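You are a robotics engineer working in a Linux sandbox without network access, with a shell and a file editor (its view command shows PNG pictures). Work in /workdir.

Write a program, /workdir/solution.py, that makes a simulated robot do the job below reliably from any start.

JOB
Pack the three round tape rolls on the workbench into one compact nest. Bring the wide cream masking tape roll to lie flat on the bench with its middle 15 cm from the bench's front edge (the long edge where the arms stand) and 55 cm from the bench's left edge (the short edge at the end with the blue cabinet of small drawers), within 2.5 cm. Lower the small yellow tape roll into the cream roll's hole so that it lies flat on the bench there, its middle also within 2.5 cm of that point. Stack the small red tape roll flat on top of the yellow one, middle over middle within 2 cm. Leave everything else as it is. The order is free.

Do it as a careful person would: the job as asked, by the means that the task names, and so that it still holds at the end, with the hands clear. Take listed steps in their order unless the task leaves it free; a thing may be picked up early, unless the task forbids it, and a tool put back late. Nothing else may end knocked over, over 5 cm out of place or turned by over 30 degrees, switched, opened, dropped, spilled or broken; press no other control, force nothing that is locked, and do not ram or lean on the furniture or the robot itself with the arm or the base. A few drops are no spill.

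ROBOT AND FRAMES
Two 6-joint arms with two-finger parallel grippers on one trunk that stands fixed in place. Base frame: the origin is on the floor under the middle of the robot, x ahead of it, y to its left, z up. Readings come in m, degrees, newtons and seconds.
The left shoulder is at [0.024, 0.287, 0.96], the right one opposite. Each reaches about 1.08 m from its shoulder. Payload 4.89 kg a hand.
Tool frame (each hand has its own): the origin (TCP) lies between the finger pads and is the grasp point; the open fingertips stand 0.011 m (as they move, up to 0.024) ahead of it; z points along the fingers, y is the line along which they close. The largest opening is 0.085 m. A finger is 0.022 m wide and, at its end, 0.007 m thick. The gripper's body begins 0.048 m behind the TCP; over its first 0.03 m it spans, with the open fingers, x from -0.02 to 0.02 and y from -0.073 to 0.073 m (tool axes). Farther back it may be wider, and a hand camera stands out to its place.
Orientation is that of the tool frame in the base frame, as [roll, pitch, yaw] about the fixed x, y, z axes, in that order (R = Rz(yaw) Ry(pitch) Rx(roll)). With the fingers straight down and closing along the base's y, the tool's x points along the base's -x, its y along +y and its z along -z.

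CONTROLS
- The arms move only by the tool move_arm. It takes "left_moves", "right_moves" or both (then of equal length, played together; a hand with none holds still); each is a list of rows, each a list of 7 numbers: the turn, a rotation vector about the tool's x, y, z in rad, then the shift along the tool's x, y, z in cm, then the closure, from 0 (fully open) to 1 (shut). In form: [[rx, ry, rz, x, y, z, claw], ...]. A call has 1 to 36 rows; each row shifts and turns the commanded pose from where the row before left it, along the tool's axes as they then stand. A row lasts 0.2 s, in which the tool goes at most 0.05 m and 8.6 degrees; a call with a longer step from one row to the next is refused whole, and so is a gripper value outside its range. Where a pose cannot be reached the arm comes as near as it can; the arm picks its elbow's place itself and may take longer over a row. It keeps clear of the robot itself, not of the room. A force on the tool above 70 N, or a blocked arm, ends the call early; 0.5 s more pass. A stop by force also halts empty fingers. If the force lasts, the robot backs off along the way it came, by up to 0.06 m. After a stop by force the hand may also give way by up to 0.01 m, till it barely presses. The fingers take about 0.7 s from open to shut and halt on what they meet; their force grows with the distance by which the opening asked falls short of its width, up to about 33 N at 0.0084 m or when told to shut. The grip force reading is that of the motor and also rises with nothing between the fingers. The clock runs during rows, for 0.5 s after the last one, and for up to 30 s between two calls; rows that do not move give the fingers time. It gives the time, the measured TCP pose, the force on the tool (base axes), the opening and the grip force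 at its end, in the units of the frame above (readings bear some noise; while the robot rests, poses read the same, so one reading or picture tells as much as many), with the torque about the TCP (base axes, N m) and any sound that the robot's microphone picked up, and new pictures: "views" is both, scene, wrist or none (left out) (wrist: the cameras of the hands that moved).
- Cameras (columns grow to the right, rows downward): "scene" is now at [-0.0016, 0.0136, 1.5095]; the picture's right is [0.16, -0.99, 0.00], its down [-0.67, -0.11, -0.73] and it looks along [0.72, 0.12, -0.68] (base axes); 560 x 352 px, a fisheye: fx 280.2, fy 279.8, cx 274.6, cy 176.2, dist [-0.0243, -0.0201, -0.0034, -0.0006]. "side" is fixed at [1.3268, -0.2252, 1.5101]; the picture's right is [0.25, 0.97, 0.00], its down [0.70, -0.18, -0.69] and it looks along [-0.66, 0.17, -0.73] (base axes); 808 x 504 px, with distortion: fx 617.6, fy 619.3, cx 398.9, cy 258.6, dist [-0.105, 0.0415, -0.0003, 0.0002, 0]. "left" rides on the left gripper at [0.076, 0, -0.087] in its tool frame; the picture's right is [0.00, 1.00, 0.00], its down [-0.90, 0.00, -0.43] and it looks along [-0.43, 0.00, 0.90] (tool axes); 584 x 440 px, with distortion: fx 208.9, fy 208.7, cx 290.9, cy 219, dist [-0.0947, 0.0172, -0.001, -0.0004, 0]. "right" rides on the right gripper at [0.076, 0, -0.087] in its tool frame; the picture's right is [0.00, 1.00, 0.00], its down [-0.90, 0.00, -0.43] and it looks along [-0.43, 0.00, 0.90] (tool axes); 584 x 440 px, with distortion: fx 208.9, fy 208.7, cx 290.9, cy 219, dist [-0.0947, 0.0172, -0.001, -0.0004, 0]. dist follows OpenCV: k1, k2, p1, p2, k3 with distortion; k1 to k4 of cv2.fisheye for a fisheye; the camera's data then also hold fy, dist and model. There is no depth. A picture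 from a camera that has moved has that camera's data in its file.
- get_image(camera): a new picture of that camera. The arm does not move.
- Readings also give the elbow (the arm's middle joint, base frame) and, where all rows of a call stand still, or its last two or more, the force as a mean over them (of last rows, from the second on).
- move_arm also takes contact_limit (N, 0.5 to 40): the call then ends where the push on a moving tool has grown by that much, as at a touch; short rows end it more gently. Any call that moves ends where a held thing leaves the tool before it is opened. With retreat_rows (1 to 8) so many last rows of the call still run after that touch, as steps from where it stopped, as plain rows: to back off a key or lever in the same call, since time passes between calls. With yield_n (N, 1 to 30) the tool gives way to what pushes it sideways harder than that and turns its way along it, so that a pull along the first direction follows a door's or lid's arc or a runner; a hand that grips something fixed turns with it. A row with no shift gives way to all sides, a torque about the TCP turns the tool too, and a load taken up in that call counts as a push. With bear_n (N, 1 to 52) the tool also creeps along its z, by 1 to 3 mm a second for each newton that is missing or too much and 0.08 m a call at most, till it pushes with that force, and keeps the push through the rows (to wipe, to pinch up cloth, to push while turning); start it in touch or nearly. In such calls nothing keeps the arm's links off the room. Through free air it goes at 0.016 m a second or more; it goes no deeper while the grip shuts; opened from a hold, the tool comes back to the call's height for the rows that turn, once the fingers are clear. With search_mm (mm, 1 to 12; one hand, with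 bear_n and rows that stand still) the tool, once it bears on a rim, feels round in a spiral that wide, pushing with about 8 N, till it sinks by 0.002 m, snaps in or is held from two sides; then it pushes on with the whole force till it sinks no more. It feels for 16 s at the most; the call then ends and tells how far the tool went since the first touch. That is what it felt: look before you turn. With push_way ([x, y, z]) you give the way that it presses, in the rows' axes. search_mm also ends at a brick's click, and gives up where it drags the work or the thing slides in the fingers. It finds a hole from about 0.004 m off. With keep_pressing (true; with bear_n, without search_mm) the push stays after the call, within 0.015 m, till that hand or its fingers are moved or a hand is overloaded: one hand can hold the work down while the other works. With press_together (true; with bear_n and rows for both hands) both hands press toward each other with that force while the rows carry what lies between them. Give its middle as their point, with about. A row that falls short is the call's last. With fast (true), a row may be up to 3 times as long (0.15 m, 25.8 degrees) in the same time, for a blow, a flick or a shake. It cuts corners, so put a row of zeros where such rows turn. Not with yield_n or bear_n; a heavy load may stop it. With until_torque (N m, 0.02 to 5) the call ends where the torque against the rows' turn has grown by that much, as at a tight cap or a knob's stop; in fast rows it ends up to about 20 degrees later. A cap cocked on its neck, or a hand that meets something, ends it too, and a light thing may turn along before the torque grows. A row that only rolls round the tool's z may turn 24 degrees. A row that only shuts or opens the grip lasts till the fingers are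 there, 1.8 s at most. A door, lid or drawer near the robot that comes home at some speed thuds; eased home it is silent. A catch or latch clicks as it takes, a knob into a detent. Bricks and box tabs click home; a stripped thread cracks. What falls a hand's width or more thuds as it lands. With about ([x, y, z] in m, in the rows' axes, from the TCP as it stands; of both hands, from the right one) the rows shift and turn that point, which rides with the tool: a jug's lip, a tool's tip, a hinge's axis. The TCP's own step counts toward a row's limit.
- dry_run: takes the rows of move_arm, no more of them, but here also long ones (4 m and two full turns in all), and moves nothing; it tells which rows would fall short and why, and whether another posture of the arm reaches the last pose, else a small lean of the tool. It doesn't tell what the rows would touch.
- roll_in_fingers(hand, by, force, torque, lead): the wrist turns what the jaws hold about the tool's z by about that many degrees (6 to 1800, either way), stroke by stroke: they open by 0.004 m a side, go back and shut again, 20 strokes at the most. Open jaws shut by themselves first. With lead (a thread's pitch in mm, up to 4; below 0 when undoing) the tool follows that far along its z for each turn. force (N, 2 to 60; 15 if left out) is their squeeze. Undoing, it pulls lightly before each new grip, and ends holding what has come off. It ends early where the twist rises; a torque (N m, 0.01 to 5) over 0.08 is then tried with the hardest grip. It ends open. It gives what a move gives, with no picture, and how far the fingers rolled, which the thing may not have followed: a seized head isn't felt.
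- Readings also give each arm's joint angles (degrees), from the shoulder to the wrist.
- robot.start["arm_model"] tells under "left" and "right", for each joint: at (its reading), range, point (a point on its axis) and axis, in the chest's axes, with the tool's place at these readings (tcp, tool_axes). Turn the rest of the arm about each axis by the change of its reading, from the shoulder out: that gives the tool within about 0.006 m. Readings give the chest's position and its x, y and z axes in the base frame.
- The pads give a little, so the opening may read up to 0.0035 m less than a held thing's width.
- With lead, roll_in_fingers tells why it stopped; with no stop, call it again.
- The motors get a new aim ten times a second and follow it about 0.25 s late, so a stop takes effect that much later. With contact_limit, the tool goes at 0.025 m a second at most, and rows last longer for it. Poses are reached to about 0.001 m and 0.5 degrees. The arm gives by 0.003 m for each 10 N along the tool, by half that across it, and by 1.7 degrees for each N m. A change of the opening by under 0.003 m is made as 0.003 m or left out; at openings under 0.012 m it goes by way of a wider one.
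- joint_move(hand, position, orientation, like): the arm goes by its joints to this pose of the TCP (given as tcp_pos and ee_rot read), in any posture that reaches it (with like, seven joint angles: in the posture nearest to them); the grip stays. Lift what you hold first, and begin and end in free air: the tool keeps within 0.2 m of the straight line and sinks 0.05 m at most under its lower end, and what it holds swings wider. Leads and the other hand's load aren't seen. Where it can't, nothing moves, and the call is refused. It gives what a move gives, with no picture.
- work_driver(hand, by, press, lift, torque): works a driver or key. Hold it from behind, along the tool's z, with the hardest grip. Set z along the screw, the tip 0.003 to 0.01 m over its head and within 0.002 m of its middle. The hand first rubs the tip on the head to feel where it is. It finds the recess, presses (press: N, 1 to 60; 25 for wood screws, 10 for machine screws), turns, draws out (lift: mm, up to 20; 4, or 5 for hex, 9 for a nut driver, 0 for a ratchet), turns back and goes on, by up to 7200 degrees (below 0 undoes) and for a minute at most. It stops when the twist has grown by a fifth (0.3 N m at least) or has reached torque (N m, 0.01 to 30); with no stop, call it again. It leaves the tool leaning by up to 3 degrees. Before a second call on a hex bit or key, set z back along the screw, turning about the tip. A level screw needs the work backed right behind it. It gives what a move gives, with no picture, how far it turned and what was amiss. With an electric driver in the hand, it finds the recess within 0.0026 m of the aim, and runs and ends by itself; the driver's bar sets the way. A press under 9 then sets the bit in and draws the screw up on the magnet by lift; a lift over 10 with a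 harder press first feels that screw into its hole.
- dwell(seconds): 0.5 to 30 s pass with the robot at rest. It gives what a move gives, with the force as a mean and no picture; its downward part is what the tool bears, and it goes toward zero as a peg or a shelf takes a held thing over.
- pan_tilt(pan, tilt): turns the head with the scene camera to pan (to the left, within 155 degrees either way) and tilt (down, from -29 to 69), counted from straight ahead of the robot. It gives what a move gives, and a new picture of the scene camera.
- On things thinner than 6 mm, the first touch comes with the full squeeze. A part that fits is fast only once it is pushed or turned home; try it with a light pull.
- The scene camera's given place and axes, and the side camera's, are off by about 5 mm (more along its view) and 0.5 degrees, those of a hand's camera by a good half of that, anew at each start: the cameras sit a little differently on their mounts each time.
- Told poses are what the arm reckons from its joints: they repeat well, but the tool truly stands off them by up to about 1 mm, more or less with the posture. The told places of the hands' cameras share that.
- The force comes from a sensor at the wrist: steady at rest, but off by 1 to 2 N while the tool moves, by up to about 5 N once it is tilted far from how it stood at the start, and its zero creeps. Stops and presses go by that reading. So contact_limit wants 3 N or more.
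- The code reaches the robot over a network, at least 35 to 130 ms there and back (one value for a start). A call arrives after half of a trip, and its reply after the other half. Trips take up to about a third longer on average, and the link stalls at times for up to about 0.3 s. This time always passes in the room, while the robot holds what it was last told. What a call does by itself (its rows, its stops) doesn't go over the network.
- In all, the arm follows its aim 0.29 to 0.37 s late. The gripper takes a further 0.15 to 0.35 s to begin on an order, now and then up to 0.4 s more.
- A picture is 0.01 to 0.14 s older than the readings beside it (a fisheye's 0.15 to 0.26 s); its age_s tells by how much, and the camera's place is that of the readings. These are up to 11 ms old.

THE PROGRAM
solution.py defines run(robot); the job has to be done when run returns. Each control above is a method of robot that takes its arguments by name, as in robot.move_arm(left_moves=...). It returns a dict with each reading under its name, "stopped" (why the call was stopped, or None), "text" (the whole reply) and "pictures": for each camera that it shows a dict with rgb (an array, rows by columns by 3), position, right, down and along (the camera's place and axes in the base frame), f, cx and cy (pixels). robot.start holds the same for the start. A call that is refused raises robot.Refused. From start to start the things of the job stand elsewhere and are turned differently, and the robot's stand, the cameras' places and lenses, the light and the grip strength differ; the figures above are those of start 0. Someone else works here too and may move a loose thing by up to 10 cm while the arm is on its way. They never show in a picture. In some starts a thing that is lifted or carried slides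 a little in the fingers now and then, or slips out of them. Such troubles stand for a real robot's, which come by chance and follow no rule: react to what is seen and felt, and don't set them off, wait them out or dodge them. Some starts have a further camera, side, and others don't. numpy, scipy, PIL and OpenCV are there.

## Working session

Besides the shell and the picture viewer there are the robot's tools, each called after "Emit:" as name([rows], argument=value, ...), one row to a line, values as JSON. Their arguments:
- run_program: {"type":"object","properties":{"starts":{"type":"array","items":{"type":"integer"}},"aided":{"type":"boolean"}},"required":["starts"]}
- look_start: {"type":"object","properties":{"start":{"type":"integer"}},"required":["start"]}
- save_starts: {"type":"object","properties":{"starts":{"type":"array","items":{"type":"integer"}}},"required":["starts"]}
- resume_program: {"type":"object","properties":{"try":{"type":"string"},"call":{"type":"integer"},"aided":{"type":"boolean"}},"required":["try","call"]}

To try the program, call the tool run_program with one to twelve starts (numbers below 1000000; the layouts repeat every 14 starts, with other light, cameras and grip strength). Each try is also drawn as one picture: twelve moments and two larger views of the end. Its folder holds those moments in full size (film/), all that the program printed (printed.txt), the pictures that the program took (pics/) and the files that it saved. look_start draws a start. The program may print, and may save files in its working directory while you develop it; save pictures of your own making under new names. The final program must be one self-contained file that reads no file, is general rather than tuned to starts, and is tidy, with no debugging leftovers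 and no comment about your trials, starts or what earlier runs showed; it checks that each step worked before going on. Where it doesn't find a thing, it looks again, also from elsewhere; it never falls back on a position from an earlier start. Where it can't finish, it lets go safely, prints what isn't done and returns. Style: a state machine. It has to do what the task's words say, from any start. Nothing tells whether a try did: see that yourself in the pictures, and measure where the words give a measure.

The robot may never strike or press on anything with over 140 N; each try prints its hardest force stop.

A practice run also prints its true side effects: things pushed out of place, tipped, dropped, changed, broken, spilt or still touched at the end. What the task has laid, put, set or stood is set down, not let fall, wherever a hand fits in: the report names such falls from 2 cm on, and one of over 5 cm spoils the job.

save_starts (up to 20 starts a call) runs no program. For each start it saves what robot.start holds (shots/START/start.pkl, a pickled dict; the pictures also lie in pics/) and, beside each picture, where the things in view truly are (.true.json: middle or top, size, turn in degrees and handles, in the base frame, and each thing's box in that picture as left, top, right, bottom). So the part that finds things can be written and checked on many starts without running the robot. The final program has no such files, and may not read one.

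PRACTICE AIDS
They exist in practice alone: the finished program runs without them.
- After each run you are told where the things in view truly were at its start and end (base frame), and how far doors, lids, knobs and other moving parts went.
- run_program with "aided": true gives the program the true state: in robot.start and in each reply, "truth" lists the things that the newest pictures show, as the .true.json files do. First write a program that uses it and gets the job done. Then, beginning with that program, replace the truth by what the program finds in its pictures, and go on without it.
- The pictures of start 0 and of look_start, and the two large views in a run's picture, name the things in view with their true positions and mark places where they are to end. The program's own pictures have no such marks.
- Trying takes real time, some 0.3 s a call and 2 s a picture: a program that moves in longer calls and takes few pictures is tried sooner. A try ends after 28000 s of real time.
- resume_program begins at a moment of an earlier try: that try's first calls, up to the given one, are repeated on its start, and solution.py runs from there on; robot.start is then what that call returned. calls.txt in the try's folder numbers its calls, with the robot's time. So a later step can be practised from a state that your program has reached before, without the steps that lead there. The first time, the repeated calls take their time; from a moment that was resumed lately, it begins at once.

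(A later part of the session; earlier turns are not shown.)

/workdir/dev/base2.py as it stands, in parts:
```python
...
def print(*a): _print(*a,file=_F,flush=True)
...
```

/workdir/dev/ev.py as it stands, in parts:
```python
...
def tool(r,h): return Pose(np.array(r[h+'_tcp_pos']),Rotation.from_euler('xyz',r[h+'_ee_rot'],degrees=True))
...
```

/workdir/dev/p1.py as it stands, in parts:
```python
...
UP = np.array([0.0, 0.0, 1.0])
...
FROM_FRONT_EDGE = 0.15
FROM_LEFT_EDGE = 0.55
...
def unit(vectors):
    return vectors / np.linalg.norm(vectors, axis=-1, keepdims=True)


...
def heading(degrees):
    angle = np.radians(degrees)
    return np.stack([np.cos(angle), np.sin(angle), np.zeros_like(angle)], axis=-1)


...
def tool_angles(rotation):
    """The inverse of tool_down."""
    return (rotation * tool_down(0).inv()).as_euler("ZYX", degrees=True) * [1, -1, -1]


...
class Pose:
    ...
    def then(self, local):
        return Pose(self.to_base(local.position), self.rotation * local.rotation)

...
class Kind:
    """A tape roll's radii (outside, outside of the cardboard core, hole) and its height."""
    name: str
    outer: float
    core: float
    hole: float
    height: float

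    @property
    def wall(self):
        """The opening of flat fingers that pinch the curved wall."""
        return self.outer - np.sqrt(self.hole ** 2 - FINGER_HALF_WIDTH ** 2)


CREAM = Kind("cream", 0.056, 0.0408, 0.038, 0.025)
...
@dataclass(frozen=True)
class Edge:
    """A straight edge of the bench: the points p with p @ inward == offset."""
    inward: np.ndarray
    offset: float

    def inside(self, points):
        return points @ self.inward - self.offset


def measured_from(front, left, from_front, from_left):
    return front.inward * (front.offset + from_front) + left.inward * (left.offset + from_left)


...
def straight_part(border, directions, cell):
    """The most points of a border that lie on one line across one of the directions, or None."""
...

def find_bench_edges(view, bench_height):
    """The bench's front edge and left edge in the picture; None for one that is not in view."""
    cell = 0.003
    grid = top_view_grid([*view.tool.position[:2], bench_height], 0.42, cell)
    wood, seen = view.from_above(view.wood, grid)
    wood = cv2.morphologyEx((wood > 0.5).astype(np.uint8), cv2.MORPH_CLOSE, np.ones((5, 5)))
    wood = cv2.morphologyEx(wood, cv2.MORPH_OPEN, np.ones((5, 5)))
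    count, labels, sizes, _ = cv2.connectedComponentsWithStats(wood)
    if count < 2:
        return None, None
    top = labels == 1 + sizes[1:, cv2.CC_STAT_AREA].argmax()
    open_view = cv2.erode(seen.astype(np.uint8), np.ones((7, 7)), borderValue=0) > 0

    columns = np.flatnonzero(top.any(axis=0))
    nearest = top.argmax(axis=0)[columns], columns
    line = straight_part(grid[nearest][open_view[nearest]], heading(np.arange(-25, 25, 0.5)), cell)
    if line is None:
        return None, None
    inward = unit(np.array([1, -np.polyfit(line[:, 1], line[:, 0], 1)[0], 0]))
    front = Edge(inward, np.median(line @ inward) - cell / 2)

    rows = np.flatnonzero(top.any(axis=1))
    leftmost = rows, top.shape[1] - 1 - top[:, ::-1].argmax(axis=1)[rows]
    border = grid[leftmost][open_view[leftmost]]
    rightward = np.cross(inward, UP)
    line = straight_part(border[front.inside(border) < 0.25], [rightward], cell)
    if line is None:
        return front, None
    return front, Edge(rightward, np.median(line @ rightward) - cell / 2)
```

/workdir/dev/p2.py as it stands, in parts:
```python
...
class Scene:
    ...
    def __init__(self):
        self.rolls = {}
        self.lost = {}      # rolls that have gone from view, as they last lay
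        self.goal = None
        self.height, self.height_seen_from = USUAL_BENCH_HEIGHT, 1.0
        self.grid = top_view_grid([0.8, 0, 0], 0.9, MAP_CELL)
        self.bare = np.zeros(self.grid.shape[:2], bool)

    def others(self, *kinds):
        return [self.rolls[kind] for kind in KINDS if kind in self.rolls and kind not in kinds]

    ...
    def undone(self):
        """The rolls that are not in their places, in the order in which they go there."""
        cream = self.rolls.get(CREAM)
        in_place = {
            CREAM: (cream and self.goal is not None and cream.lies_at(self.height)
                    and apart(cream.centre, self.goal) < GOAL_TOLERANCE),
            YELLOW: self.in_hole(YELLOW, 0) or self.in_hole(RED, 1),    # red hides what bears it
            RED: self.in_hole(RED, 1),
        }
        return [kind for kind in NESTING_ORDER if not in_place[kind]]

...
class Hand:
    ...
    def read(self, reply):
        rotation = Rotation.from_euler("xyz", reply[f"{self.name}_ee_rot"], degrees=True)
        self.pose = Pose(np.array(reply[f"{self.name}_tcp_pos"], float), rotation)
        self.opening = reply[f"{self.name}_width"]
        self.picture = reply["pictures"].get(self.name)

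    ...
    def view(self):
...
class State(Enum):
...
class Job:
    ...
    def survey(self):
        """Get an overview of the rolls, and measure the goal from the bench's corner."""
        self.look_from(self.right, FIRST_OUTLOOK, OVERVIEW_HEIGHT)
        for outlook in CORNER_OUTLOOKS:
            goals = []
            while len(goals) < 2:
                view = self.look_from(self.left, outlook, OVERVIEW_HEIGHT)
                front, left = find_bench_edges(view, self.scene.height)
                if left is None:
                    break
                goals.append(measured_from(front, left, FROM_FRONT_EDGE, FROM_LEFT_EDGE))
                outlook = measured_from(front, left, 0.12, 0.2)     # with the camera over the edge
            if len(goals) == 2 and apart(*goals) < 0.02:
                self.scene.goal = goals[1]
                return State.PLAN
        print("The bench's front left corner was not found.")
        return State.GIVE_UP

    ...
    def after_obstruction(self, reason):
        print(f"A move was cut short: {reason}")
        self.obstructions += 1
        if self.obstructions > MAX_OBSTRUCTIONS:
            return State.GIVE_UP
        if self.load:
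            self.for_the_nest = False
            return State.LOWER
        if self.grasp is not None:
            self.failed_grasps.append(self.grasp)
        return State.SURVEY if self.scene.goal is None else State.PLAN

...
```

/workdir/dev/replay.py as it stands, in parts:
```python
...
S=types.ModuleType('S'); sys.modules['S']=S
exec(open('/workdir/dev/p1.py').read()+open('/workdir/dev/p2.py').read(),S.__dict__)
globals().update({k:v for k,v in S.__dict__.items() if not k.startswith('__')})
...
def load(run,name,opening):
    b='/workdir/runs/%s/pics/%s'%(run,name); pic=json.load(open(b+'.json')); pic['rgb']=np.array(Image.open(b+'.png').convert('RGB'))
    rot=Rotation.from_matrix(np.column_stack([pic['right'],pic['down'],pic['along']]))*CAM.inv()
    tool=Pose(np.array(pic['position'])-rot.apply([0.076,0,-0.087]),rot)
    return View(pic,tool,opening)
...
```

Emit:
run_program(starts=[107,108,109,110,111,112,113])

```text
start 107: the program ran to its end; ended at 192 s after 111 calls; force stops 0; side effects: none; picture: runs/017_start107/film.png
truly, at the start (base frame, m): masking tape middle [0.81, 0.028, 0.792], turned -128.0 degrees; workbench front strip top [0.755, -0.05, 0.78], turned -90.0 degrees; insulating tape middle [0.803, -0.135, 0.789], turned 36.0 degrees; insulating tape middle [0.809, -0.311, 0.789], turned -141.0 degrees
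truly, at the end (base frame, m): masking tape middle [0.782, 0.252, 0.792], turned -129.0 degrees; workbench front strip top [0.755, -0.05, 0.78], turned -90.0 degrees; insulating tape middle [0.777, 0.247, 0.789], turned 38.0 degrees; insulating tape middle [0.779, 0.249, 0.808], turned -141.0 degrees; tester key middle [0.945, 0.216, 0.807], slid to -0.0 (shut 0.0, open 0.002); solder wire dispenser middle [0.926, 0.394, 0.788], turned -87.0 degrees; parts tester middle [0.964, 0.24, 0.793], turned -90.0 degrees; brown power board middle [0.941, 0.015, 0.792], turned to -0.0 degrees (shut -12.0, open 35.0); brown headphone board middle [0.97, 0.052, 0.786], turned to 0.0 degrees (shut -30.0, open 30.0); four-wire ribbon middle [0.958, 0.021, 0.788], turned to 0.0 degrees (shut -35.0, open 5.0); solder chamber middle [1.061, 0.339, 0.801], turned 90.0 degrees; tweezers leg middle [0.913, 0.592, 0.783], turned to -0.0 degrees (shut 0.0, open 4.0)
truly, parts that move: tweezers leg turns from 0 (shut) to 4 (open) degrees: -0 at the start, -0 to -0 on the way, -0 at the end; brown power board turns from -12 (shut) to 35 (open) degrees: -0 at the start, -0 to -0 on the way, -0 at the end; four-wire ribbon turns from -35 (shut) to 5 (open) degrees: 0 at the start, 0 to 0 on the way, 0 at the end; brown headphone board turns from -30 (shut) to 30 (open) degrees: 0 at the start, 0 to 0 on the way, 0 at the end; nippers handle turns from 0 (shut) to 21 (open) degrees: -0 at the start, -0 to -0 on the way, -0 at the end; screwdriver bit turns from 0 (shut) to 360 (open) degrees: -0 at the start, -0 to -0 on the way, -0 at the end; volume wheel turns from 0 (shut) to 240 (open) degrees: -0 at the start, -0 to -0 on the way, -0 at the end; vice jaw slides from 0 (shut) to 8 (open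) mm: -0 at the start, -0 to -0 on the way, -0 at the end
Done: the three rolls are nested at the goal.

start 108: the program ran to its end; ended at 184 s after 106 calls; force stops 0; side effects: none; picture: runs/017_start108/film.png
truly, at the start (base frame, m): masking tape middle [0.815, 0.05, 0.792], turned -90.0 degrees; workbench front strip top [0.755, -0.05, 0.78], turned -90.0 degrees; insulating tape middle [0.842, -0.093, 0.789], turned 0.0 degrees; insulating tape middle [0.834, -0.241, 0.789], turned -102.0 degrees; tester key middle [0.945, 0.216, 0.807], slid to -0.0 (shut 0.0, open 0.002); solder wire dispenser middle [0.926, 0.394, 0.788], turned -87.0 degrees; parts tester middle [0.964, 0.24, 0.793], turned -90.0 degrees; brown headphone board middle [0.97, 0.052, 0.786], turned to 0.0 degrees (shut -30.0, open 30.0); solder chamber middle [1.061, 0.339, 0.801], turned 90.0 degrees; brown power board middle [0.941, 0.015, 0.792], turned to -0.0 degrees (shut -12.0, open 35.0); tweezers leg middle [0.913, 0.592, 0.783], turned to -0.0 degrees (shut 0.0, open 4.0); tweezers middle [0.918, 0.581, 0.783], turned -86.0 degrees; four-wire ribbon middle [0.958, 0.021, 0.788], turned to 0.0 degrees (shut -35.0, open 5.0)
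truly, at the end (base frame, m): masking tape middle [0.781, 0.253, 0.792], turned -90.0 degrees; workbench front strip top [0.755, -0.05, 0.78], turned -90.0 degrees; insulating tape middle [0.777, 0.246, 0.789], turned 0.0 degrees; insulating tape middle [0.779, 0.249, 0.808], turned -102.0 degrees; tester key middle [0.945, 0.216, 0.807], slid to -0.0 (shut 0.0, open 0.002); solder wire dispenser middle [0.926, 0.394, 0.788], turned -87.0 degrees; parts tester middle [0.964, 0.24, 0.793], turned -90.0 degrees; brown power board middle [0.941, 0.015, 0.792], turned to -0.0 degrees (shut -12.0, open 35.0); brown headphone board middle [0.97, 0.052, 0.786], turned to 0.0 degrees (shut -30.0, open 30.0); four-wire ribbon middle [0.958, 0.021, 0.788], turned to 0.0 degrees (shut -35.0, open 5.0); solder chamber middle [1.061, 0.339, 0.801], turned 90.0 degrees; tweezers leg middle [0.913, 0.592, 0.783], turned to -0.0 degrees (shut 0.0, open 4.0)
truly, parts that move: tester key slides from 0 (shut) to 2 (open) mm: -0 at the start, -0 to -0 on the way, -0 at the end; brown headphone board turns from -30 (shut) to 30 (open) degrees: 0 at the start, 0 to 0 on the way, 0 at the end; brown power board turns from -12 (shut) to 35 (open) degrees: -0 at the start, -0 to -0 on the way, -0 at the end; tweezers leg turns from 0 (shut) to 4 (open) degrees: -0 at the start, -0 to -0 on the way, -0 at the end; four-wire ribbon turns from -35 (shut) to 5 (open) degrees: 0 at the start, 0 to 0 on the way, 0 at the end; nippers handle turns from 0 (shut) to 21 (open) degrees: -0 at the start, -0 to -0 on the way, -0 at the end; screwdriver bit turns from 0 (shut) to 360 (open) degrees: -0 at the start, -0 to -0 on the way, 0 at the end; volume wheel turns from 0 (shut) to 240 (open) degrees: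 -0 at the start, -0 to -0 on the way, 0 at the end
Done: the three rolls are nested at the goal.

start 109: the program ran to its end; ended at 251 s after 153 calls; force stops 0; side effects: none; picture: runs/017_start109/film.png
truly, at the start (base frame, m): masking tape middle [0.815, 0.054, 0.792], turned -33.0 degrees; workbench front strip top [0.805, -0.05, 0.78], turned -90.0 degrees; insulating tape middle [0.796, -0.096, 0.789], turned 49.0 degrees; insulating tape middle [0.82, -0.296, 0.789], turned -108.0 degrees
truly, at the end (base frame, m): masking tape middle [0.831, 0.26, 0.792], turned -30.0 degrees; workbench front strip top [0.805, -0.05, 0.78], turned -90.0 degrees; insulating tape middle [0.83, 0.253, 0.789], turned 48.0 degrees; insulating tape middle [0.83, 0.256, 0.808], turned -103.0 degrees; tester spring contact middle [0.976, 0.265, 0.79], slid to -0.0 (shut 0.0, open 0.002); tester key middle [0.995, 0.216, 0.807], slid to -0.0 (shut 0.0, open 0.002); solder wire dispenser middle [0.976, 0.394, 0.788], turned -87.0 degrees; parts tester middle [1.014, 0.24, 0.793], turned -90.0 degrees; brown power board middle [0.991, 0.015, 0.792], turned to -0.0 degrees (shut -12.0, open 35.0); brown headphone board middle [1.02, 0.052, 0.786], turned to 0.0 degrees (shut -30.0, open 30.0); four-wire ribbon middle [1.008, 0.021, 0.788], turned to 0.0 degrees (shut -35.0, open 5.0); solder chamber middle [1.111, 0.339, 0.801], turned 90.0 degrees; tweezers leg middle [0.963, 0.592, 0.783], turned to -0.0 degrees (shut 0.0, open 4.0); tweezers middle [0.968, 0.581, 0.783], turned -86.0 degrees
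truly, parts that move: brown power board turns from -12 (shut) to 35 (open) degrees: -0 at the start, -0 to -0 on the way, -0 at the end; four-wire ribbon turns from -35 (shut) to 5 (open) degrees: 0 at the start, 0 to 0 on the way, 0 at the end; brown headphone board turns from -30 (shut) to 30 (open) degrees: 0 at the start, 0 to 0 on the way, 0 at the end; nippers handle turns from 0 (shut) to 21 (open) degrees: -0 at the start, -0 to -0 on the way, -0 at the end; screwdriver bit turns from 0 (shut) to 360 (open) degrees: -0 at the start, -0 to -0 on the way, -0 at the end; volume wheel turns from 0 (shut) to 240 (open) degrees: -0 at the start, -0 to -0 on the way, -0 at the end; tweezers leg turns from 0 (shut) to 4 (open) degrees: -0 at the start, -0 to -0 on the way, -0 at the end; tester key slides from 0 (shut) to 2 (open) mm: -0 at the start, -0 to -0 on the way, -0 at the end
The cream roll: it is not seen where it was.
The yellow roll cannot go to its place now; setting it aside.
The red roll: it slipped out of the fingers.
The red roll: it slipped out of the fingers.
Done: the three rolls are nested at the goal.

start 110: the program ran to its end; ended at 226 s after 140 calls; force stops 0; side effects: none; picture: runs/017_start110/film.png
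truly, at the start (base frame, m): masking tape middle [0.87, 0.07, 0.792], turned 32.0 degrees; workbench front strip top [0.805, -0.05, 0.78], turned -90.0 degrees; insulating tape middle [0.91, -0.098, 0.789], turned 40.0 degrees; insulating tape middle [0.895, -0.245, 0.789], turned -24.0 degrees; solder wire dispenser middle [0.976, 0.394, 0.788], turned -87.0 degrees; tester key middle [0.995, 0.216, 0.807], slid to -0.0 (shut 0.0, open 0.002); parts tester middle [1.014, 0.24, 0.793], turned -90.0 degrees
truly, at the end (base frame, m): masking tape middle [0.834, 0.251, 0.792], turned 33.0 degrees; workbench front strip top [0.805, -0.05, 0.78], turned -90.0 degrees; insulating tape middle [0.831, 0.244, 0.789], turned 48.0 degrees; insulating tape middle [0.833, 0.248, 0.808], turned -32.0 degrees; tester spring contact middle [0.976, 0.265, 0.79], slid to -0.0 (shut 0.0, open 0.002); tester key middle [0.995, 0.216, 0.807], slid to -0.0 (shut 0.0, open 0.002); solder wire dispenser middle [0.976, 0.394, 0.788], turned -87.0 degrees; parts tester middle [1.014, 0.24, 0.793], turned -90.0 degrees; brown power board middle [0.991, 0.015, 0.792], turned to -0.0 degrees (shut -12.0, open 35.0); brown headphone board middle [1.02, 0.052, 0.786], turned to 0.0 degrees (shut -30.0, open 30.0); four-wire ribbon middle [1.008, 0.021, 0.788], turned to 0.0 degrees (shut -35.0, open 5.0); solder chamber middle [1.111, 0.339, 0.801], turned 90.0 degrees
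truly, parts that move: tester key slides from 0 (shut) to 2 (open) mm: -0 at the start, -0 to -0 on the way, -0 at the end; tweezers leg turns from 0 (shut) to 4 (open) degrees: -0 at the start, -0 to -0 on the way, -0 at the end; brown power board turns from -12 (shut) to 35 (open) degrees: -0 at the start, -0 to -0 on the way, -0 at the end; four-wire ribbon turns from -35 (shut) to 5 (open) degrees: 0 at the start, 0 to 0 on the way, 0 at the end; brown headphone board turns from -30 (shut) to 30 (open) degrees: 0 at the start, 0 to 0 on the way, 0 at the end; nippers handle turns from 0 (shut) to 21 (open) degrees: -0 at the start, -0 to -0 on the way, -0 at the end; volume wheel turns from 0 (shut) to 240 (open) degrees: -0 at the start, -0 to -0 on the way, 0 at the end; desoldering gun switch turns from -12 (shut) to 12 (open) degrees: -12 at the start, -12 to -12 on the way, -12 at the end
The yellow roll: it slipped out of the fingers.
The red roll: it slipped out of the fingers.
Done: the three rolls are nested at the goal.

start 111: the program ran to its end; ended at 237 s after 154 calls; force stops 0; side effects: none; picture: runs/017_start111/film.png
truly, at the start (base frame, m): masking tape middle [0.806, 0.026, 0.792], turned 66.0 degrees; workbench front strip top [0.805, -0.05, 0.78], turned -90.0 degrees; insulating tape middle [0.83, -0.135, 0.789], turned -66.0 degrees; insulating tape middle [0.85, -0.303, 0.789], turned 131.0 degrees; soldering iron middle [1.019, -0.15, 0.797], turned -89.0 degrees; electric screwdriver middle [1.052, -0.175, 0.79], turned -135.0 degrees; handheld battery drawer middle [1.04, -0.532, 0.788], slid to 0.0001 (shut 0.0, open 0.058); wire nippers middle [1.082, -0.206, 0.786], turned -90.0 degrees;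 narrow sorting mat middle [1.109, -0.326, 0.782], turned -90.0 degrees; screwdriver tighten key middle [1.059, -0.157, 0.794], slid to -0.0 (shut 0.0, open 0.001)
truly, at the end (base frame, m): masking tape middle [0.832, 0.25, 0.792], turned 66.0 degrees; workbench front strip top [0.805, -0.05, 0.78], turned -90.0 degrees; insulating tape middle [0.828, 0.245, 0.789], turned -64.0 degrees; insulating tape middle [0.83, 0.247, 0.808], turned 142.0 degrees; tester spring contact middle [0.976, 0.265, 0.79], slid to -0.0 (shut 0.0, open 0.002); tester key middle [0.995, 0.216, 0.807], slid to -0.0 (shut 0.0, open 0.002); solder wire dispenser middle [0.976, 0.394, 0.788], turned -87.0 degrees; parts tester middle [1.014, 0.24, 0.793], turned -90.0 degrees; old 100 F capacitor c10 middle [0.994, 0.047, 0.786], turned -71.0 degrees; old 100 F capacitor c11 middle [0.997, 0.04, 0.786], turned -71.0 degrees; brown power board middle [0.991, 0.015, 0.792], turned to -0.0 degrees (shut -12.0, open 35.0); brown headphone board middle [1.02, 0.052, 0.786], turned to 0.0 degrees (shut -30.0, open 30.0); four-wire ribbon middle [1.008, 0.021, 0.788], turned to 0.0 degrees (shut -35.0, open 5.0); solder chamber middle [1.111, 0.339, 0.801], turned 90.0 degrees; tweezers leg middle [0.963, 0.592, 0.783], turned to -0.0 degrees (shut 0.0, open 4.0)
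truly, parts that move: handheld battery drawer slides from 0 (shut) to 58 (open) mm: 0.1 at the start, 0.1 to 0.1 on the way, 0.1 at the end; screwdriver tighten key slides from 0 (shut) to 1 (open) mm: -0 at the start, -0 to -0 on the way, -0 at the end; brown power board turns from -12 (shut) to 35 (open) degrees: -0 at the start, -0 to -0 on the way, -0 at the end; four-wire ribbon turns from -35 (shut) to 5 (open) degrees: 0 at the start, 0 to 0 on the way, 0 at the end; brown headphone board turns from -30 (shut) to 30 (open) degrees: 0 at the start, 0 to 0 on the way, 0 at the end; tweezers leg turns from 0 (shut) to 4 (open) degrees: -0 at the start, -0 to -0 on the way, -0 at the end; desoldering gun switch turns from -12 (shut) to 12 (open) degrees: -12 at the start, -12 to -12 on the way, -12 at the end; tester key slides from 0 (shut) to 2 (open) mm: -0 at the start, -0 to -0 on the way, -0 at the end
The cream roll: it slipped out of the fingers.
The cream roll: it slipped out of the fingers.
The red roll: it slipped out of the fingers.
Done: the three rolls are nested at the goal.

start 112: the program ran to its end; ended at 189 s after 113 calls; force stops 0; side effects: none; picture: runs/017_start112/film.png
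truly, at the start (base frame, m): masking tape middle [0.882, -0.026, 0.792], turned 61.0 degrees; workbench front strip top [0.855, -0.1, 0.78], turned -90.0 degrees; insulating tape middle [0.876, -0.17, 0.789], turned 173.0 degrees; insulating tape middle [0.862, -0.303, 0.789], turned -136.0 degrees
truly, at the end (base frame, m): masking tape middle [0.881, 0.204, 0.792], turned 60.0 degrees; workbench front strip top [0.855, -0.1, 0.78], turned -90.0 degrees; insulating tape middle [0.877, 0.197, 0.789], turned 170.0 degrees; insulating tape middle [0.879, 0.199, 0.808], turned -135.0 degrees; tester key middle [1.045, 0.166, 0.807], slid to -0.0 (shut 0.0, open 0.002); solder wire dispenser middle [1.026, 0.344, 0.788], turned -87.0 degrees; parts tester middle [1.064, 0.19, 0.793], turned -90.0 degrees; brown power board middle [1.041, -0.035, 0.792], turned to -0.0 degrees (shut -12.0, open 35.0); brown headphone board middle [1.07, 0.002, 0.786], turned to 0.0 degrees (shut -30.0, open 30.0); four-wire ribbon middle [1.058, -0.029, 0.788], turned to 0.0 degrees (shut -35.0, open 5.0); solder chamber middle [1.161, 0.289, 0.801], turned 90.0 degrees; tweezers leg middle [1.013, 0.542, 0.783], turned to -0.0 degrees (shut 0.0, open 4.0); tweezers middle [1.018, 0.531, 0.783], turned -86.0 degrees
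truly, parts that move: brown power board turns from -12 (shut) to 35 (open) degrees: -0 at the start, -0 to -0 on the way, -0 at the end; four-wire ribbon turns from -35 (shut) to 5 (open) degrees: 0 at the start, 0 to 0 on the way, 0 at the end; brown headphone board turns from -30 (shut) to 30 (open) degrees: 0 at the start, 0 to 0 on the way, 0 at the end; volume wheel turns from 0 (shut) to 240 (open) degrees: -0 at the start, -0 to -0 on the way, -0 at the end; screwdriver bit turns from 0 (shut) to 360 (open) degrees: -0 at the start, -0 to -0 on the way, -0 at the end; nippers handle turns from 0 (shut) to 21 (open) degrees: -0 at the start, -0 to -0 on the way, -0 at the end; tweezers leg turns from 0 (shut) to 4 (open) degrees: -0 at the start, -0 to -0 on the way, -0 at the end; vice jaw slides from 0 (shut) to 8 (open) mm: -0 at the start, -0 to -0 on the way, -0 at the end
Done: the three rolls are nested at the goal.

start 113: the program ran to its end; ended at 188 s after 106 calls; force stops 0; side effects: none; picture: runs/017_start113/film.png
truly, at the start (base frame, m): masking tape middle [0.864, 0.033, 0.792], turned 4.0 degrees; workbench front strip top [0.855, -0.05, 0.78], turned -90.0 degrees; insulating tape middle [0.86, -0.088, 0.789], turned 108.0 degrees; insulating tape middle [0.876, -0.229, 0.789], turned -126.0 degrees; tester spring contact middle [1.026, 0.265, 0.79], slid to -0.0 (shut 0.0, open 0.002); tester key middle [1.045, 0.216, 0.807], slid to -0.0 (shut 0.0, open 0.002); solder wire dispenser middle [1.026, 0.394, 0.788], turned -87.0 degrees; soldering iron middle [1.069, -0.15, 0.797], turned -89.0 degrees
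truly, at the end (base frame, m): masking tape middle [0.882, 0.256, 0.792], turned 4.0 degrees; workbench front strip top [0.855, -0.05, 0.78], turned -90.0 degrees; insulating tape middle [0.878, 0.25, 0.789], turned 108.0 degrees; insulating tape middle [0.88, 0.253, 0.808], turned -126.0 degrees; tester spring contact middle [1.026, 0.265, 0.79], slid to -0.0 (shut 0.0, open 0.002); tester key middle [1.045, 0.216, 0.807], slid to -0.0 (shut 0.0, open 0.002); solder wire dispenser middle [1.026, 0.394, 0.788], turned -87.0 degrees; parts tester middle [1.064, 0.24, 0.793], turned -90.0 degrees; brown power board middle [1.041, 0.015, 0.792], turned to -0.0 degrees (shut -12.0, open 35.0); brown headphone board middle [1.07, 0.052, 0.786], turned to 0.0 degrees (shut -30.0, open 30.0); four-wire ribbon middle [1.058, 0.021, 0.788], turned to 0.0 degrees (shut -35.0, open 5.0); solder chamber middle [1.161, 0.339, 0.801], turned 90.0 degrees
truly, parts that move: tester spring contact slides from 0 (shut) to 2 (open) mm: -0 at the start, -0 to -0 on the way, -0 at the end; tester key slides from 0 (shut) to 2 (open) mm: -0 at the start, -0 to -0 on the way, -0 at the end; brown power board turns from -12 (shut) to 35 (open) degrees: -0 at the start, -0 to -0 on the way, -0 at the end; four-wire ribbon turns from -35 (shut) to 5 (open) degrees: 0 at the start, 0 to 0 on the way, 0 at the end; brown headphone board turns from -30 (shut) to 30 (open) degrees: 0 at the start, 0 to 0 on the way, 0 at the end; nippers handle turns from 0 (shut) to 21 (open) degrees: -0 at the start, -0 to -0 on the way, -0 at the end; screwdriver bit turns from 0 (shut) to 360 (open) degrees: -0 at the start, -0 to -0 on the way, -0 at the end; volume wheel turns from 0 (shut) to 240 (open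) degrees: -0 at the start, -0 to -0 on the way, -0 at the end
Done: the three rolls are nested at the goal.
```

```bash
cd /workdir && python3 - <<'EOF'
import sys,glob,os; sys.path.insert(0,'dev')
from replay import *
for f in sorted(glob.glob('runs/017_start109/pics/*_[lr]*.png'))[2:34]:
    n=os.path.basename(f)[:-4]; v=load('017_start109',n,0.085)
    print(n,(v.tool.position*1e3).round().astype(int),tool_angles(v.tool.rotation).round().astype(int))
EOF
```

```text
003_right [ 779 -150 1000] [21  0  0]
007_left [759 519 991] [8 0 0]
010_left [799 606 992] [14  0  0]
014_left [820   8 874] [5 0 0]
017_left [834  29 892] [-27   0   0]
021_left [865 155 884] [24  0  0]
024_left [865 154 844] [25  0  0]
026_left [865 155 809] [25  0  0]
030_left [864 155 846] [25  0  0]
033_left [810 298 846] [25  0  0]
041_left [829 257 900] [-12   0   0]
046_right [ 798 -102  876] [23  0  0]
051_left [782 -79 888] [40  0  0]
054_left [781 -80 847] [40  0  0]
057_left [781 -80 812] [40  0  0]
060_left [781 -80 850] [40  0  0]
063_left [815 271 850] [40  0  0]
069_left [819 265 851] [40  0  0]
072_left [765 427 848] [40  0  0]
080_left [779 410 901] [-1  0  0]
083_left [779 431 887] [-1  0  0]
086_left [779 432 847] [-1  0  0]
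088_left [779 432 812] [-1  0  0]
092_left [778 432 850] [-1  0  0]
094_left [830 279 850] [-1  0  0]
104_left [829 250 901] [-12   0   0]
108_right [ 818 -301  877] [9 0 0]
110_right [ 819 -297  839] [9 0 0]
112_right [ 818 -296  803] [9 0 0]
116_right [ 818 -296  841] [9 0 0]
123_right [792 -97 901] [24  0  0]
126_right [ 800 -163  879] [20  0  0]
```

```bash
cd /workdir && python3 dev/replay.py 017_start109 003_right:85.1 007_left:85.1 010_left:85.1 017_left:85.1 021_left:42.5 041_left:85.1 046_right:85.1 051_left:35 060_left:16 063_left:16 069_left:16 080_left:85.1 104_left:85.1 | cut -c1-170; sed -n 38,60p runs/017_start109/calls.txt | awk '{printf "%s:%s ",$1,$2}'
```

```text
003_right [ 779. -150. 1000.] h 769.9 [('red*', [818.1, -300.4, 789.5], 0), ('yellow*', [794.4, -100.5, 789.5], 0), ('cream*', [816.2, 56.5, 782.4], 0)]
007_left [759. 519. 991.] h 769.9 [('red', [818.1, -300.4, 789.5], 0), ('yellow', [794.4, -100.5, 789.5], 0), ('cream', [816.2, 56.5, 782.4], 0)]
   goal [0.82968101 0.25884119 0.        ] front dir [ 9.99999993e-01 -1.15928587e-04  0.00000000e+00]
010_left [799. 606. 992.] h 769.9 [('red', [818.1, -300.4, 789.5], 0), ('yellow', [794.4, -100.5, 789.5], 0), ('cream', [816.2, 56.5, 782.4], 0)]
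   goal [0.82826727 0.25589584 0.        ] front dir [0.99999948 0.00101627 0.        ]
017_left [834.  29. 892.] h 779.7 [('red*', [818.1, -300.4, 789.5], 0), ('yellow*', [794.4, -100.5, 789.5], 0), ('cream*', [884.1, 112.5, 792.2], 0)]
021_left [865. 155. 884.] h 780.1 [('red', [818.1, -300.4, 789.5], 0), ('yellow', [794.4, -100.5, 789.5], 0), ('cream*', [884.3, 112.6, 792.6], 0)]
041_left [829. 257. 900.] h 780.1 [('red', [818.1, -300.4, 789.5], 0), ('yellow*', [794.4, -100.5, 789.5], 0), ('cream*', [829.4, 256.1, 792.6], 0)]
046_right [ 798. -102.  876.] h 780.1 [('red*', [818.1, -300.4, 789.5], 0), ('yellow*', [795.2, -96.5, 789.6], 0), ('cream*', [829.4, 256.1, 792.6], 0)]
051_left [782. -79. 888.] h 780.1 [('red*', [818.1, -300.4, 789.5], 0), ('yellow*', [795.6, -96.9, 789.6], 0), ('cream', [829.4, 256.1, 792.6], 0)]
060_left [781. -80. 850.] h 780.1 [('red*', [818.1, -300.4, 789.5], 0), ('yellow*', [795.5, -96.2, 826.8], 0), ('cream', [829.4, 256.1, 792.6], 0)]
063_left [815. 271. 850.] h 780.0 [('red', [818.1, -300.4, 789.5], 0), ('yellow', [795.5, -96.2, 826.8], 0), ('cream*', [829.4, 256.0, 792.5], 0)]
069_left [819. 265. 851.] h 780.0 [('red', [818.1, -300.4, 789.5], 0), ('yellow', [795.5, -96.2, 826.8], 0), ('cream', [829.4, 256.0, 792.5], 0)]
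080_left [779. 410. 901.] h 780.0 [('red', [818.1, -300.4, 789.5], 0), ('yellow', [795.5, -96.2, 826.8], 0), ('cream*', [829.4, 256.0, 792.5], 0)]
104_left [829. 250. 901.] h 780.0 [('red', [818.1, -300.4, 789.5], 0), ('yellow', [795.5, -96.2, 826.8], 0), ('cream*', [829.6, 259.7, 792.5], 0)]
38:67.9 39:72.0 40:73.0 41:74.5 42:75.4 43:78.3 44:79.2 45:81.3 46:82.4 47:83.3 48:87.9 49:88.8 50:90.6 51:91.7 52:92.8 53:93.8 54:94.7 55:97.3 56:98.2 57:101.4 58:102.9 59:104.4 60:106.3 
```

View /workdir/pics/m.png

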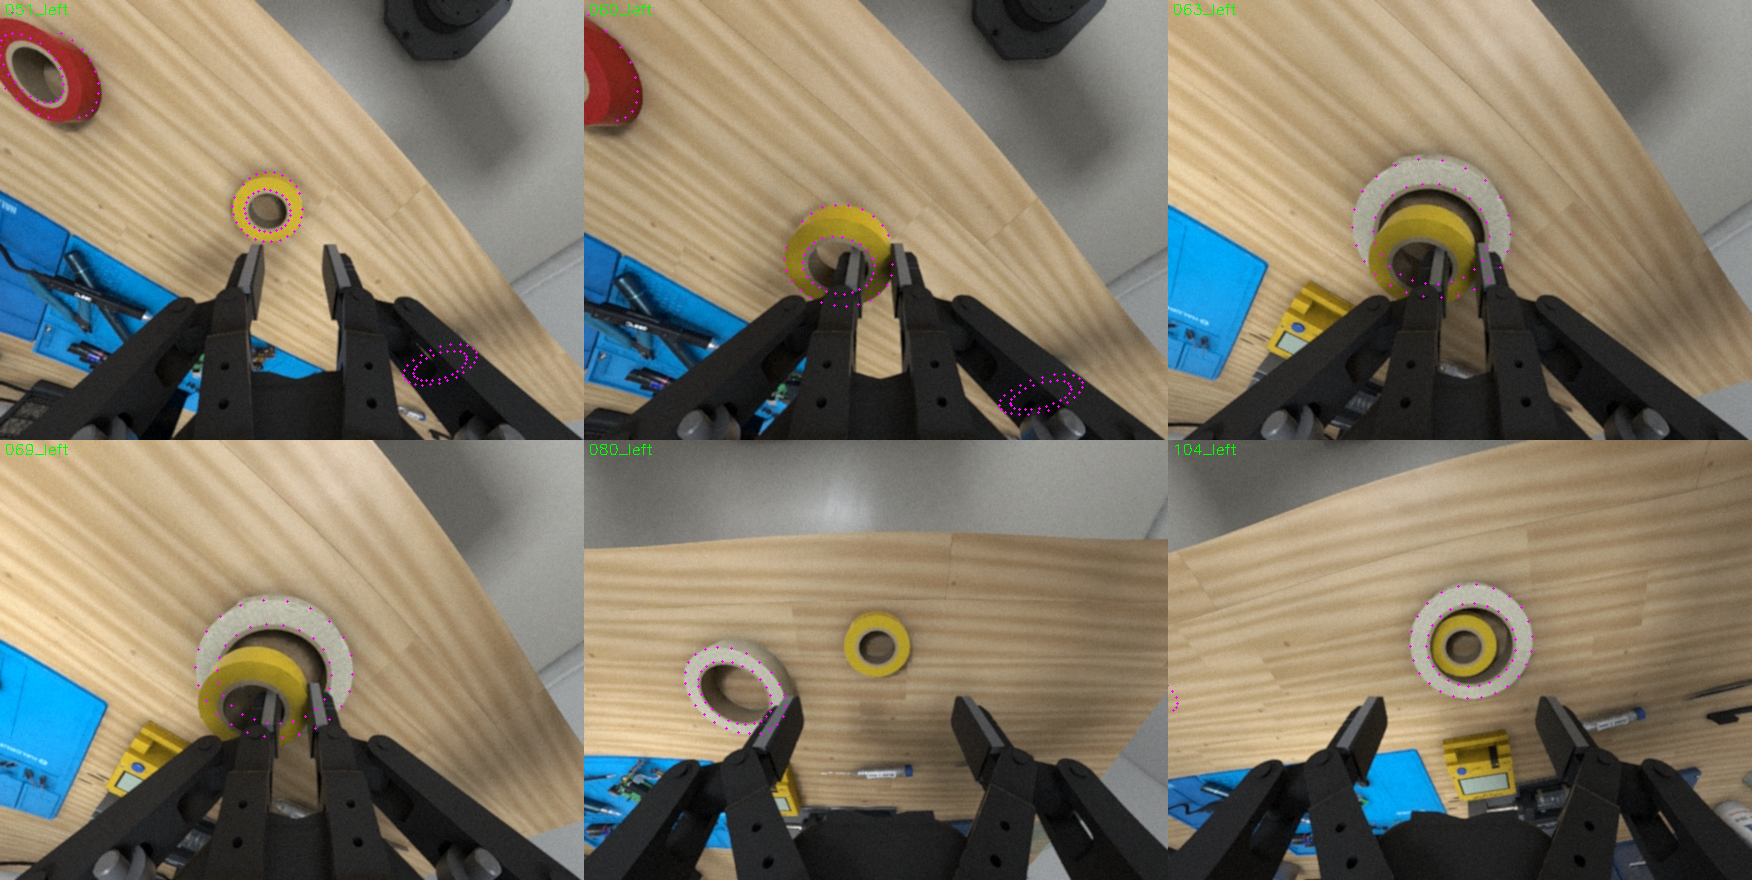

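```bash
cd /workdir && python3 - <<'EOF'
def edit(f,pairs):
    p=open(f).read()
    for a,b in pairs:
        assert p.count(a)==1,(a,p.count(a))
        p=p.replace(a,b)
    open(f,'w').write(p)
edit('dev/p1.py',[
('''class Edge:
    """A straight edge of the bench: the points p with p @ inward == offset."""
    inward: np.ndarray
    offset: float

    def inside(self, points):
        return points @ self.inward - self.offset


def measured_from(front, left, from_front, from_left):
    return front.inward * (front.offset + from_front) + left.inward * (left.offset + from_left)
''','''class Corner:
    """The bench's front left corner as seen from the eye: a point on each edge, and the way in."""
    eye: np.ndarray
    on_edges: np.ndarray
    inward: np.ndarray

    def place(self, from_front, from_left, bench_height):
        """The place at these distances from the edges, for a bench of this height."""
        rays = self.on_edges - self.eye
        on_edges = self.eye + rays * (bench_height - self.eye[2]) / rays[:, 2:]
        return (np.sum(on_edges * self.inward, axis=1) + [from_front, from_left]) @ self.inward
'''),
('''def find_bench_edges(view, bench_height):
    """The bench's front edge and left edge in the picture; None for one that is not in view."""
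''','''def find_corner(view, bench_height):
    """The corner between the bench's front edge and its left edge, or None if one is not in view."""
'''),
('''    if count < 2:
        return None, None
''','''    if count < 2:
        return None
'''),
('''    if line is None:
        return None, None
    inward = unit(np.array([1, -np.polyfit(line[:, 1], line[:, 0], 1)[0], 0]))
    front = Edge(inward, np.median(line @ inward) - cell / 2)
''','''    if front is None:
        return None
    backward = unit(np.array([1, -np.polyfit(front[:, 1], front[:, 0], 1)[0], 0]))
'''),
('''    line = straight_part(grid[nearest][open_view[nearest]], heading(np.arange(-25, 25, 0.5)), cell)
''','''    front = straight_part(grid[nearest][open_view[nearest]], heading(np.arange(-25, 25, 0.5)), cell)
'''),
('''    rightward = np.cross(inward, UP)
    line = straight_part(border[front.inside(border) < 0.25], [rightward], cell)
    if line is None:
        return front, None
    return front, Edge(rightward, np.median(line @ rightward) - cell / 2)
''','''    rightward = np.cross(backward, UP)
    left = straight_part(border[(border - front[0]) @ backward < 0.25], [rightward], cell)
    if left is None:
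        return None
    inward = np.array([backward, rightward])
    on_edges = np.array([front.mean(axis=0), left.mean(axis=0)]) - inward * cell / 2
    return Corner(view.camera.position, on_edges, inward)
'''),
("The corner between the bench's front edge and its left edge, or None if one is not in view.","The corner between the bench's front and left edges, or None if one is not in view."),
])
edit('dev/p2.py',[
('''        self.goal = None
''','''        self.corner = None
'''),
('''    def others(self, *kinds):
''','''    @property
    def goal(self):
        return self.corner.place(FROM_FRONT_EDGE, FROM_LEFT_EDGE, self.height)

    def others(self, *kinds):
'''),
('''cream and self.goal is not None and cream''','''cream and self.corner and cream'''),
('''                front, left = find_bench_edges(view, self.scene.height)
                if left is None:
                    break
                goals.append(measured_from(front, left, FROM_FRONT_EDGE, FROM_LEFT_EDGE))
                outlook = measured_from(front, left, 0.12, 0.2)     # with the camera over the edge
''','''                corner = find_corner(view, self.scene.height)
                if corner is None:
                    break
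                goals.append(corner.place(FROM_FRONT_EDGE, FROM_LEFT_EDGE, self.scene.height))
                outlook = corner.place(0.12, 0.2, self.scene.height)    # camera over the front edge
'''),
('''                self.scene.goal = goals[1]
''','''                self.scene.corner = corner
'''),
('''State.SURVEY if self.scene.goal is None else State.PLAN''','''State.PLAN if self.scene.corner else State.SURVEY'''),
])
EOF
awk 'length>100{print FILENAME": "FNR": "length": "$0}' dev/p1.py dev/p2.py; grep -n "measured_from\|find_bench_edges\|Edge\b" dev/p1.py dev/p2.py
cat > dev/ev_goal.py <<'EOF'
from replay import *
import glob,os,re
O=types.ModuleType('O'); sys.modules['O']=O; exec(open('/workdir/dev/final_v2.py').read(),O.__dict__)
for d in sorted(glob.glob('/workdir/runs/01[27]_*')):
    run=os.path.basename(d); names=[os.path.basename(f)[:-4] for f in sorted(glob.glob(d+'/pics/*_left.png'))][1:3]
    vs=[load(run,n,0.0851) for n in names]; me=next((m for m in map(measure_mount_error,vs) if m is not None),None)
    v=vs[1]
    if me is not None: v.camera=v.camera.then(me)
    f,l=O.find_bench_edges(v,0.78); old=O.measured_from(f,l,.15,.55)
    g=[find_corner(v,h).place(.15,.55,0.78) for h in (0.78,0.765,0.795)]
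    t=np.round(old/0.05-[0.6,0,0])*0.05+[0.03,0,0]
    print(run,me is not None,'old',((old-t)*1e3).round(1)[:2],'new',[((x-t)*1e3).round(1).tolist() for x in g])
EOF
cd dev && python3 ev_goal.py
```

```text
012_start100 True old [ 0.8 -0.9] new [[0.8, -0.8, 0.0], [0.2, 0.2, 0.0], [0.1, 0.3, 0.0]]
012_start101 True old [1.6 1. ] new [[1.6, -0.3, 0.0], [1.8, -0.5, 0.0], [3.5, -0.2, 0.0]]
012_start102 True old [1.6 0.7] new [[1.7, 0.7, 0.0], [0.1, 1.1, 0.0], [1.4, 0.1, 0.0]]
012_start103 True old [1.7 0.3] new [[1.8, -0.0, 0.0], [0.1, -1.4, 0.0], [2.6, -1.0, 0.0]]
012_start104 True old [ 1.7 -0.6] new [[2.0, -0.7, 0.0], [2.9, 0.1, 0.0], [3.1, 0.1, 0.0]]
012_start105 True old [-0.4 -1.9] new [[0.0, -1.9, 0.0], [0.3, -2.7, 0.0], [-0.2, -3.1, 0.0]]
012_start106 True old [ 0.3 -0.4] new [[0.5, -0.4, 0.0], [0.8, 0.2, 0.0], [1.2, 0.4, 0.0]]
017_start107 True old [ 1.3 -2.4] new [[1.3, -1.6, 0.0], [2.0, -1.0, 0.0], [1.9, -0.7, 0.0]]
017_start108 True old [-0.7 -2.9] new [[-0.8, -2.9, 0.0], [-0.7, -2.4, 0.0], [-0.8, -3.7, 0.0]]
017_start109 True old [ 0.9 -0.2] new [[0.9, -1.3, 0.0], [0.3, -1.9, 0.0], [1.2, -1.4, 0.0]]
017_start110 True old [ 1.  -2.5] new [[1.0, -2.3, 0.0], [1.5, -1.3, 0.0], [1.8, -1.8, 0.0]]
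017_start111 True old [ 1.8 -1. ] new [[1.8, -2.2, 0.0], [1.3, -2.6, 0.0], [1.7, -2.6, 0.0]]
017_start112 True old [-1.7 -0.8] new [[-1.8, -0.9, 0.0], [-1.5, -2.0, 0.0], [-1.6, -2.4, 0.0]]
017_start113 True old [-1.  -1.4] new [[-0.9, -1.4, 0.0], [0.1, -2.3, 0.0], [0.0, -2.9, 0.0]]
```

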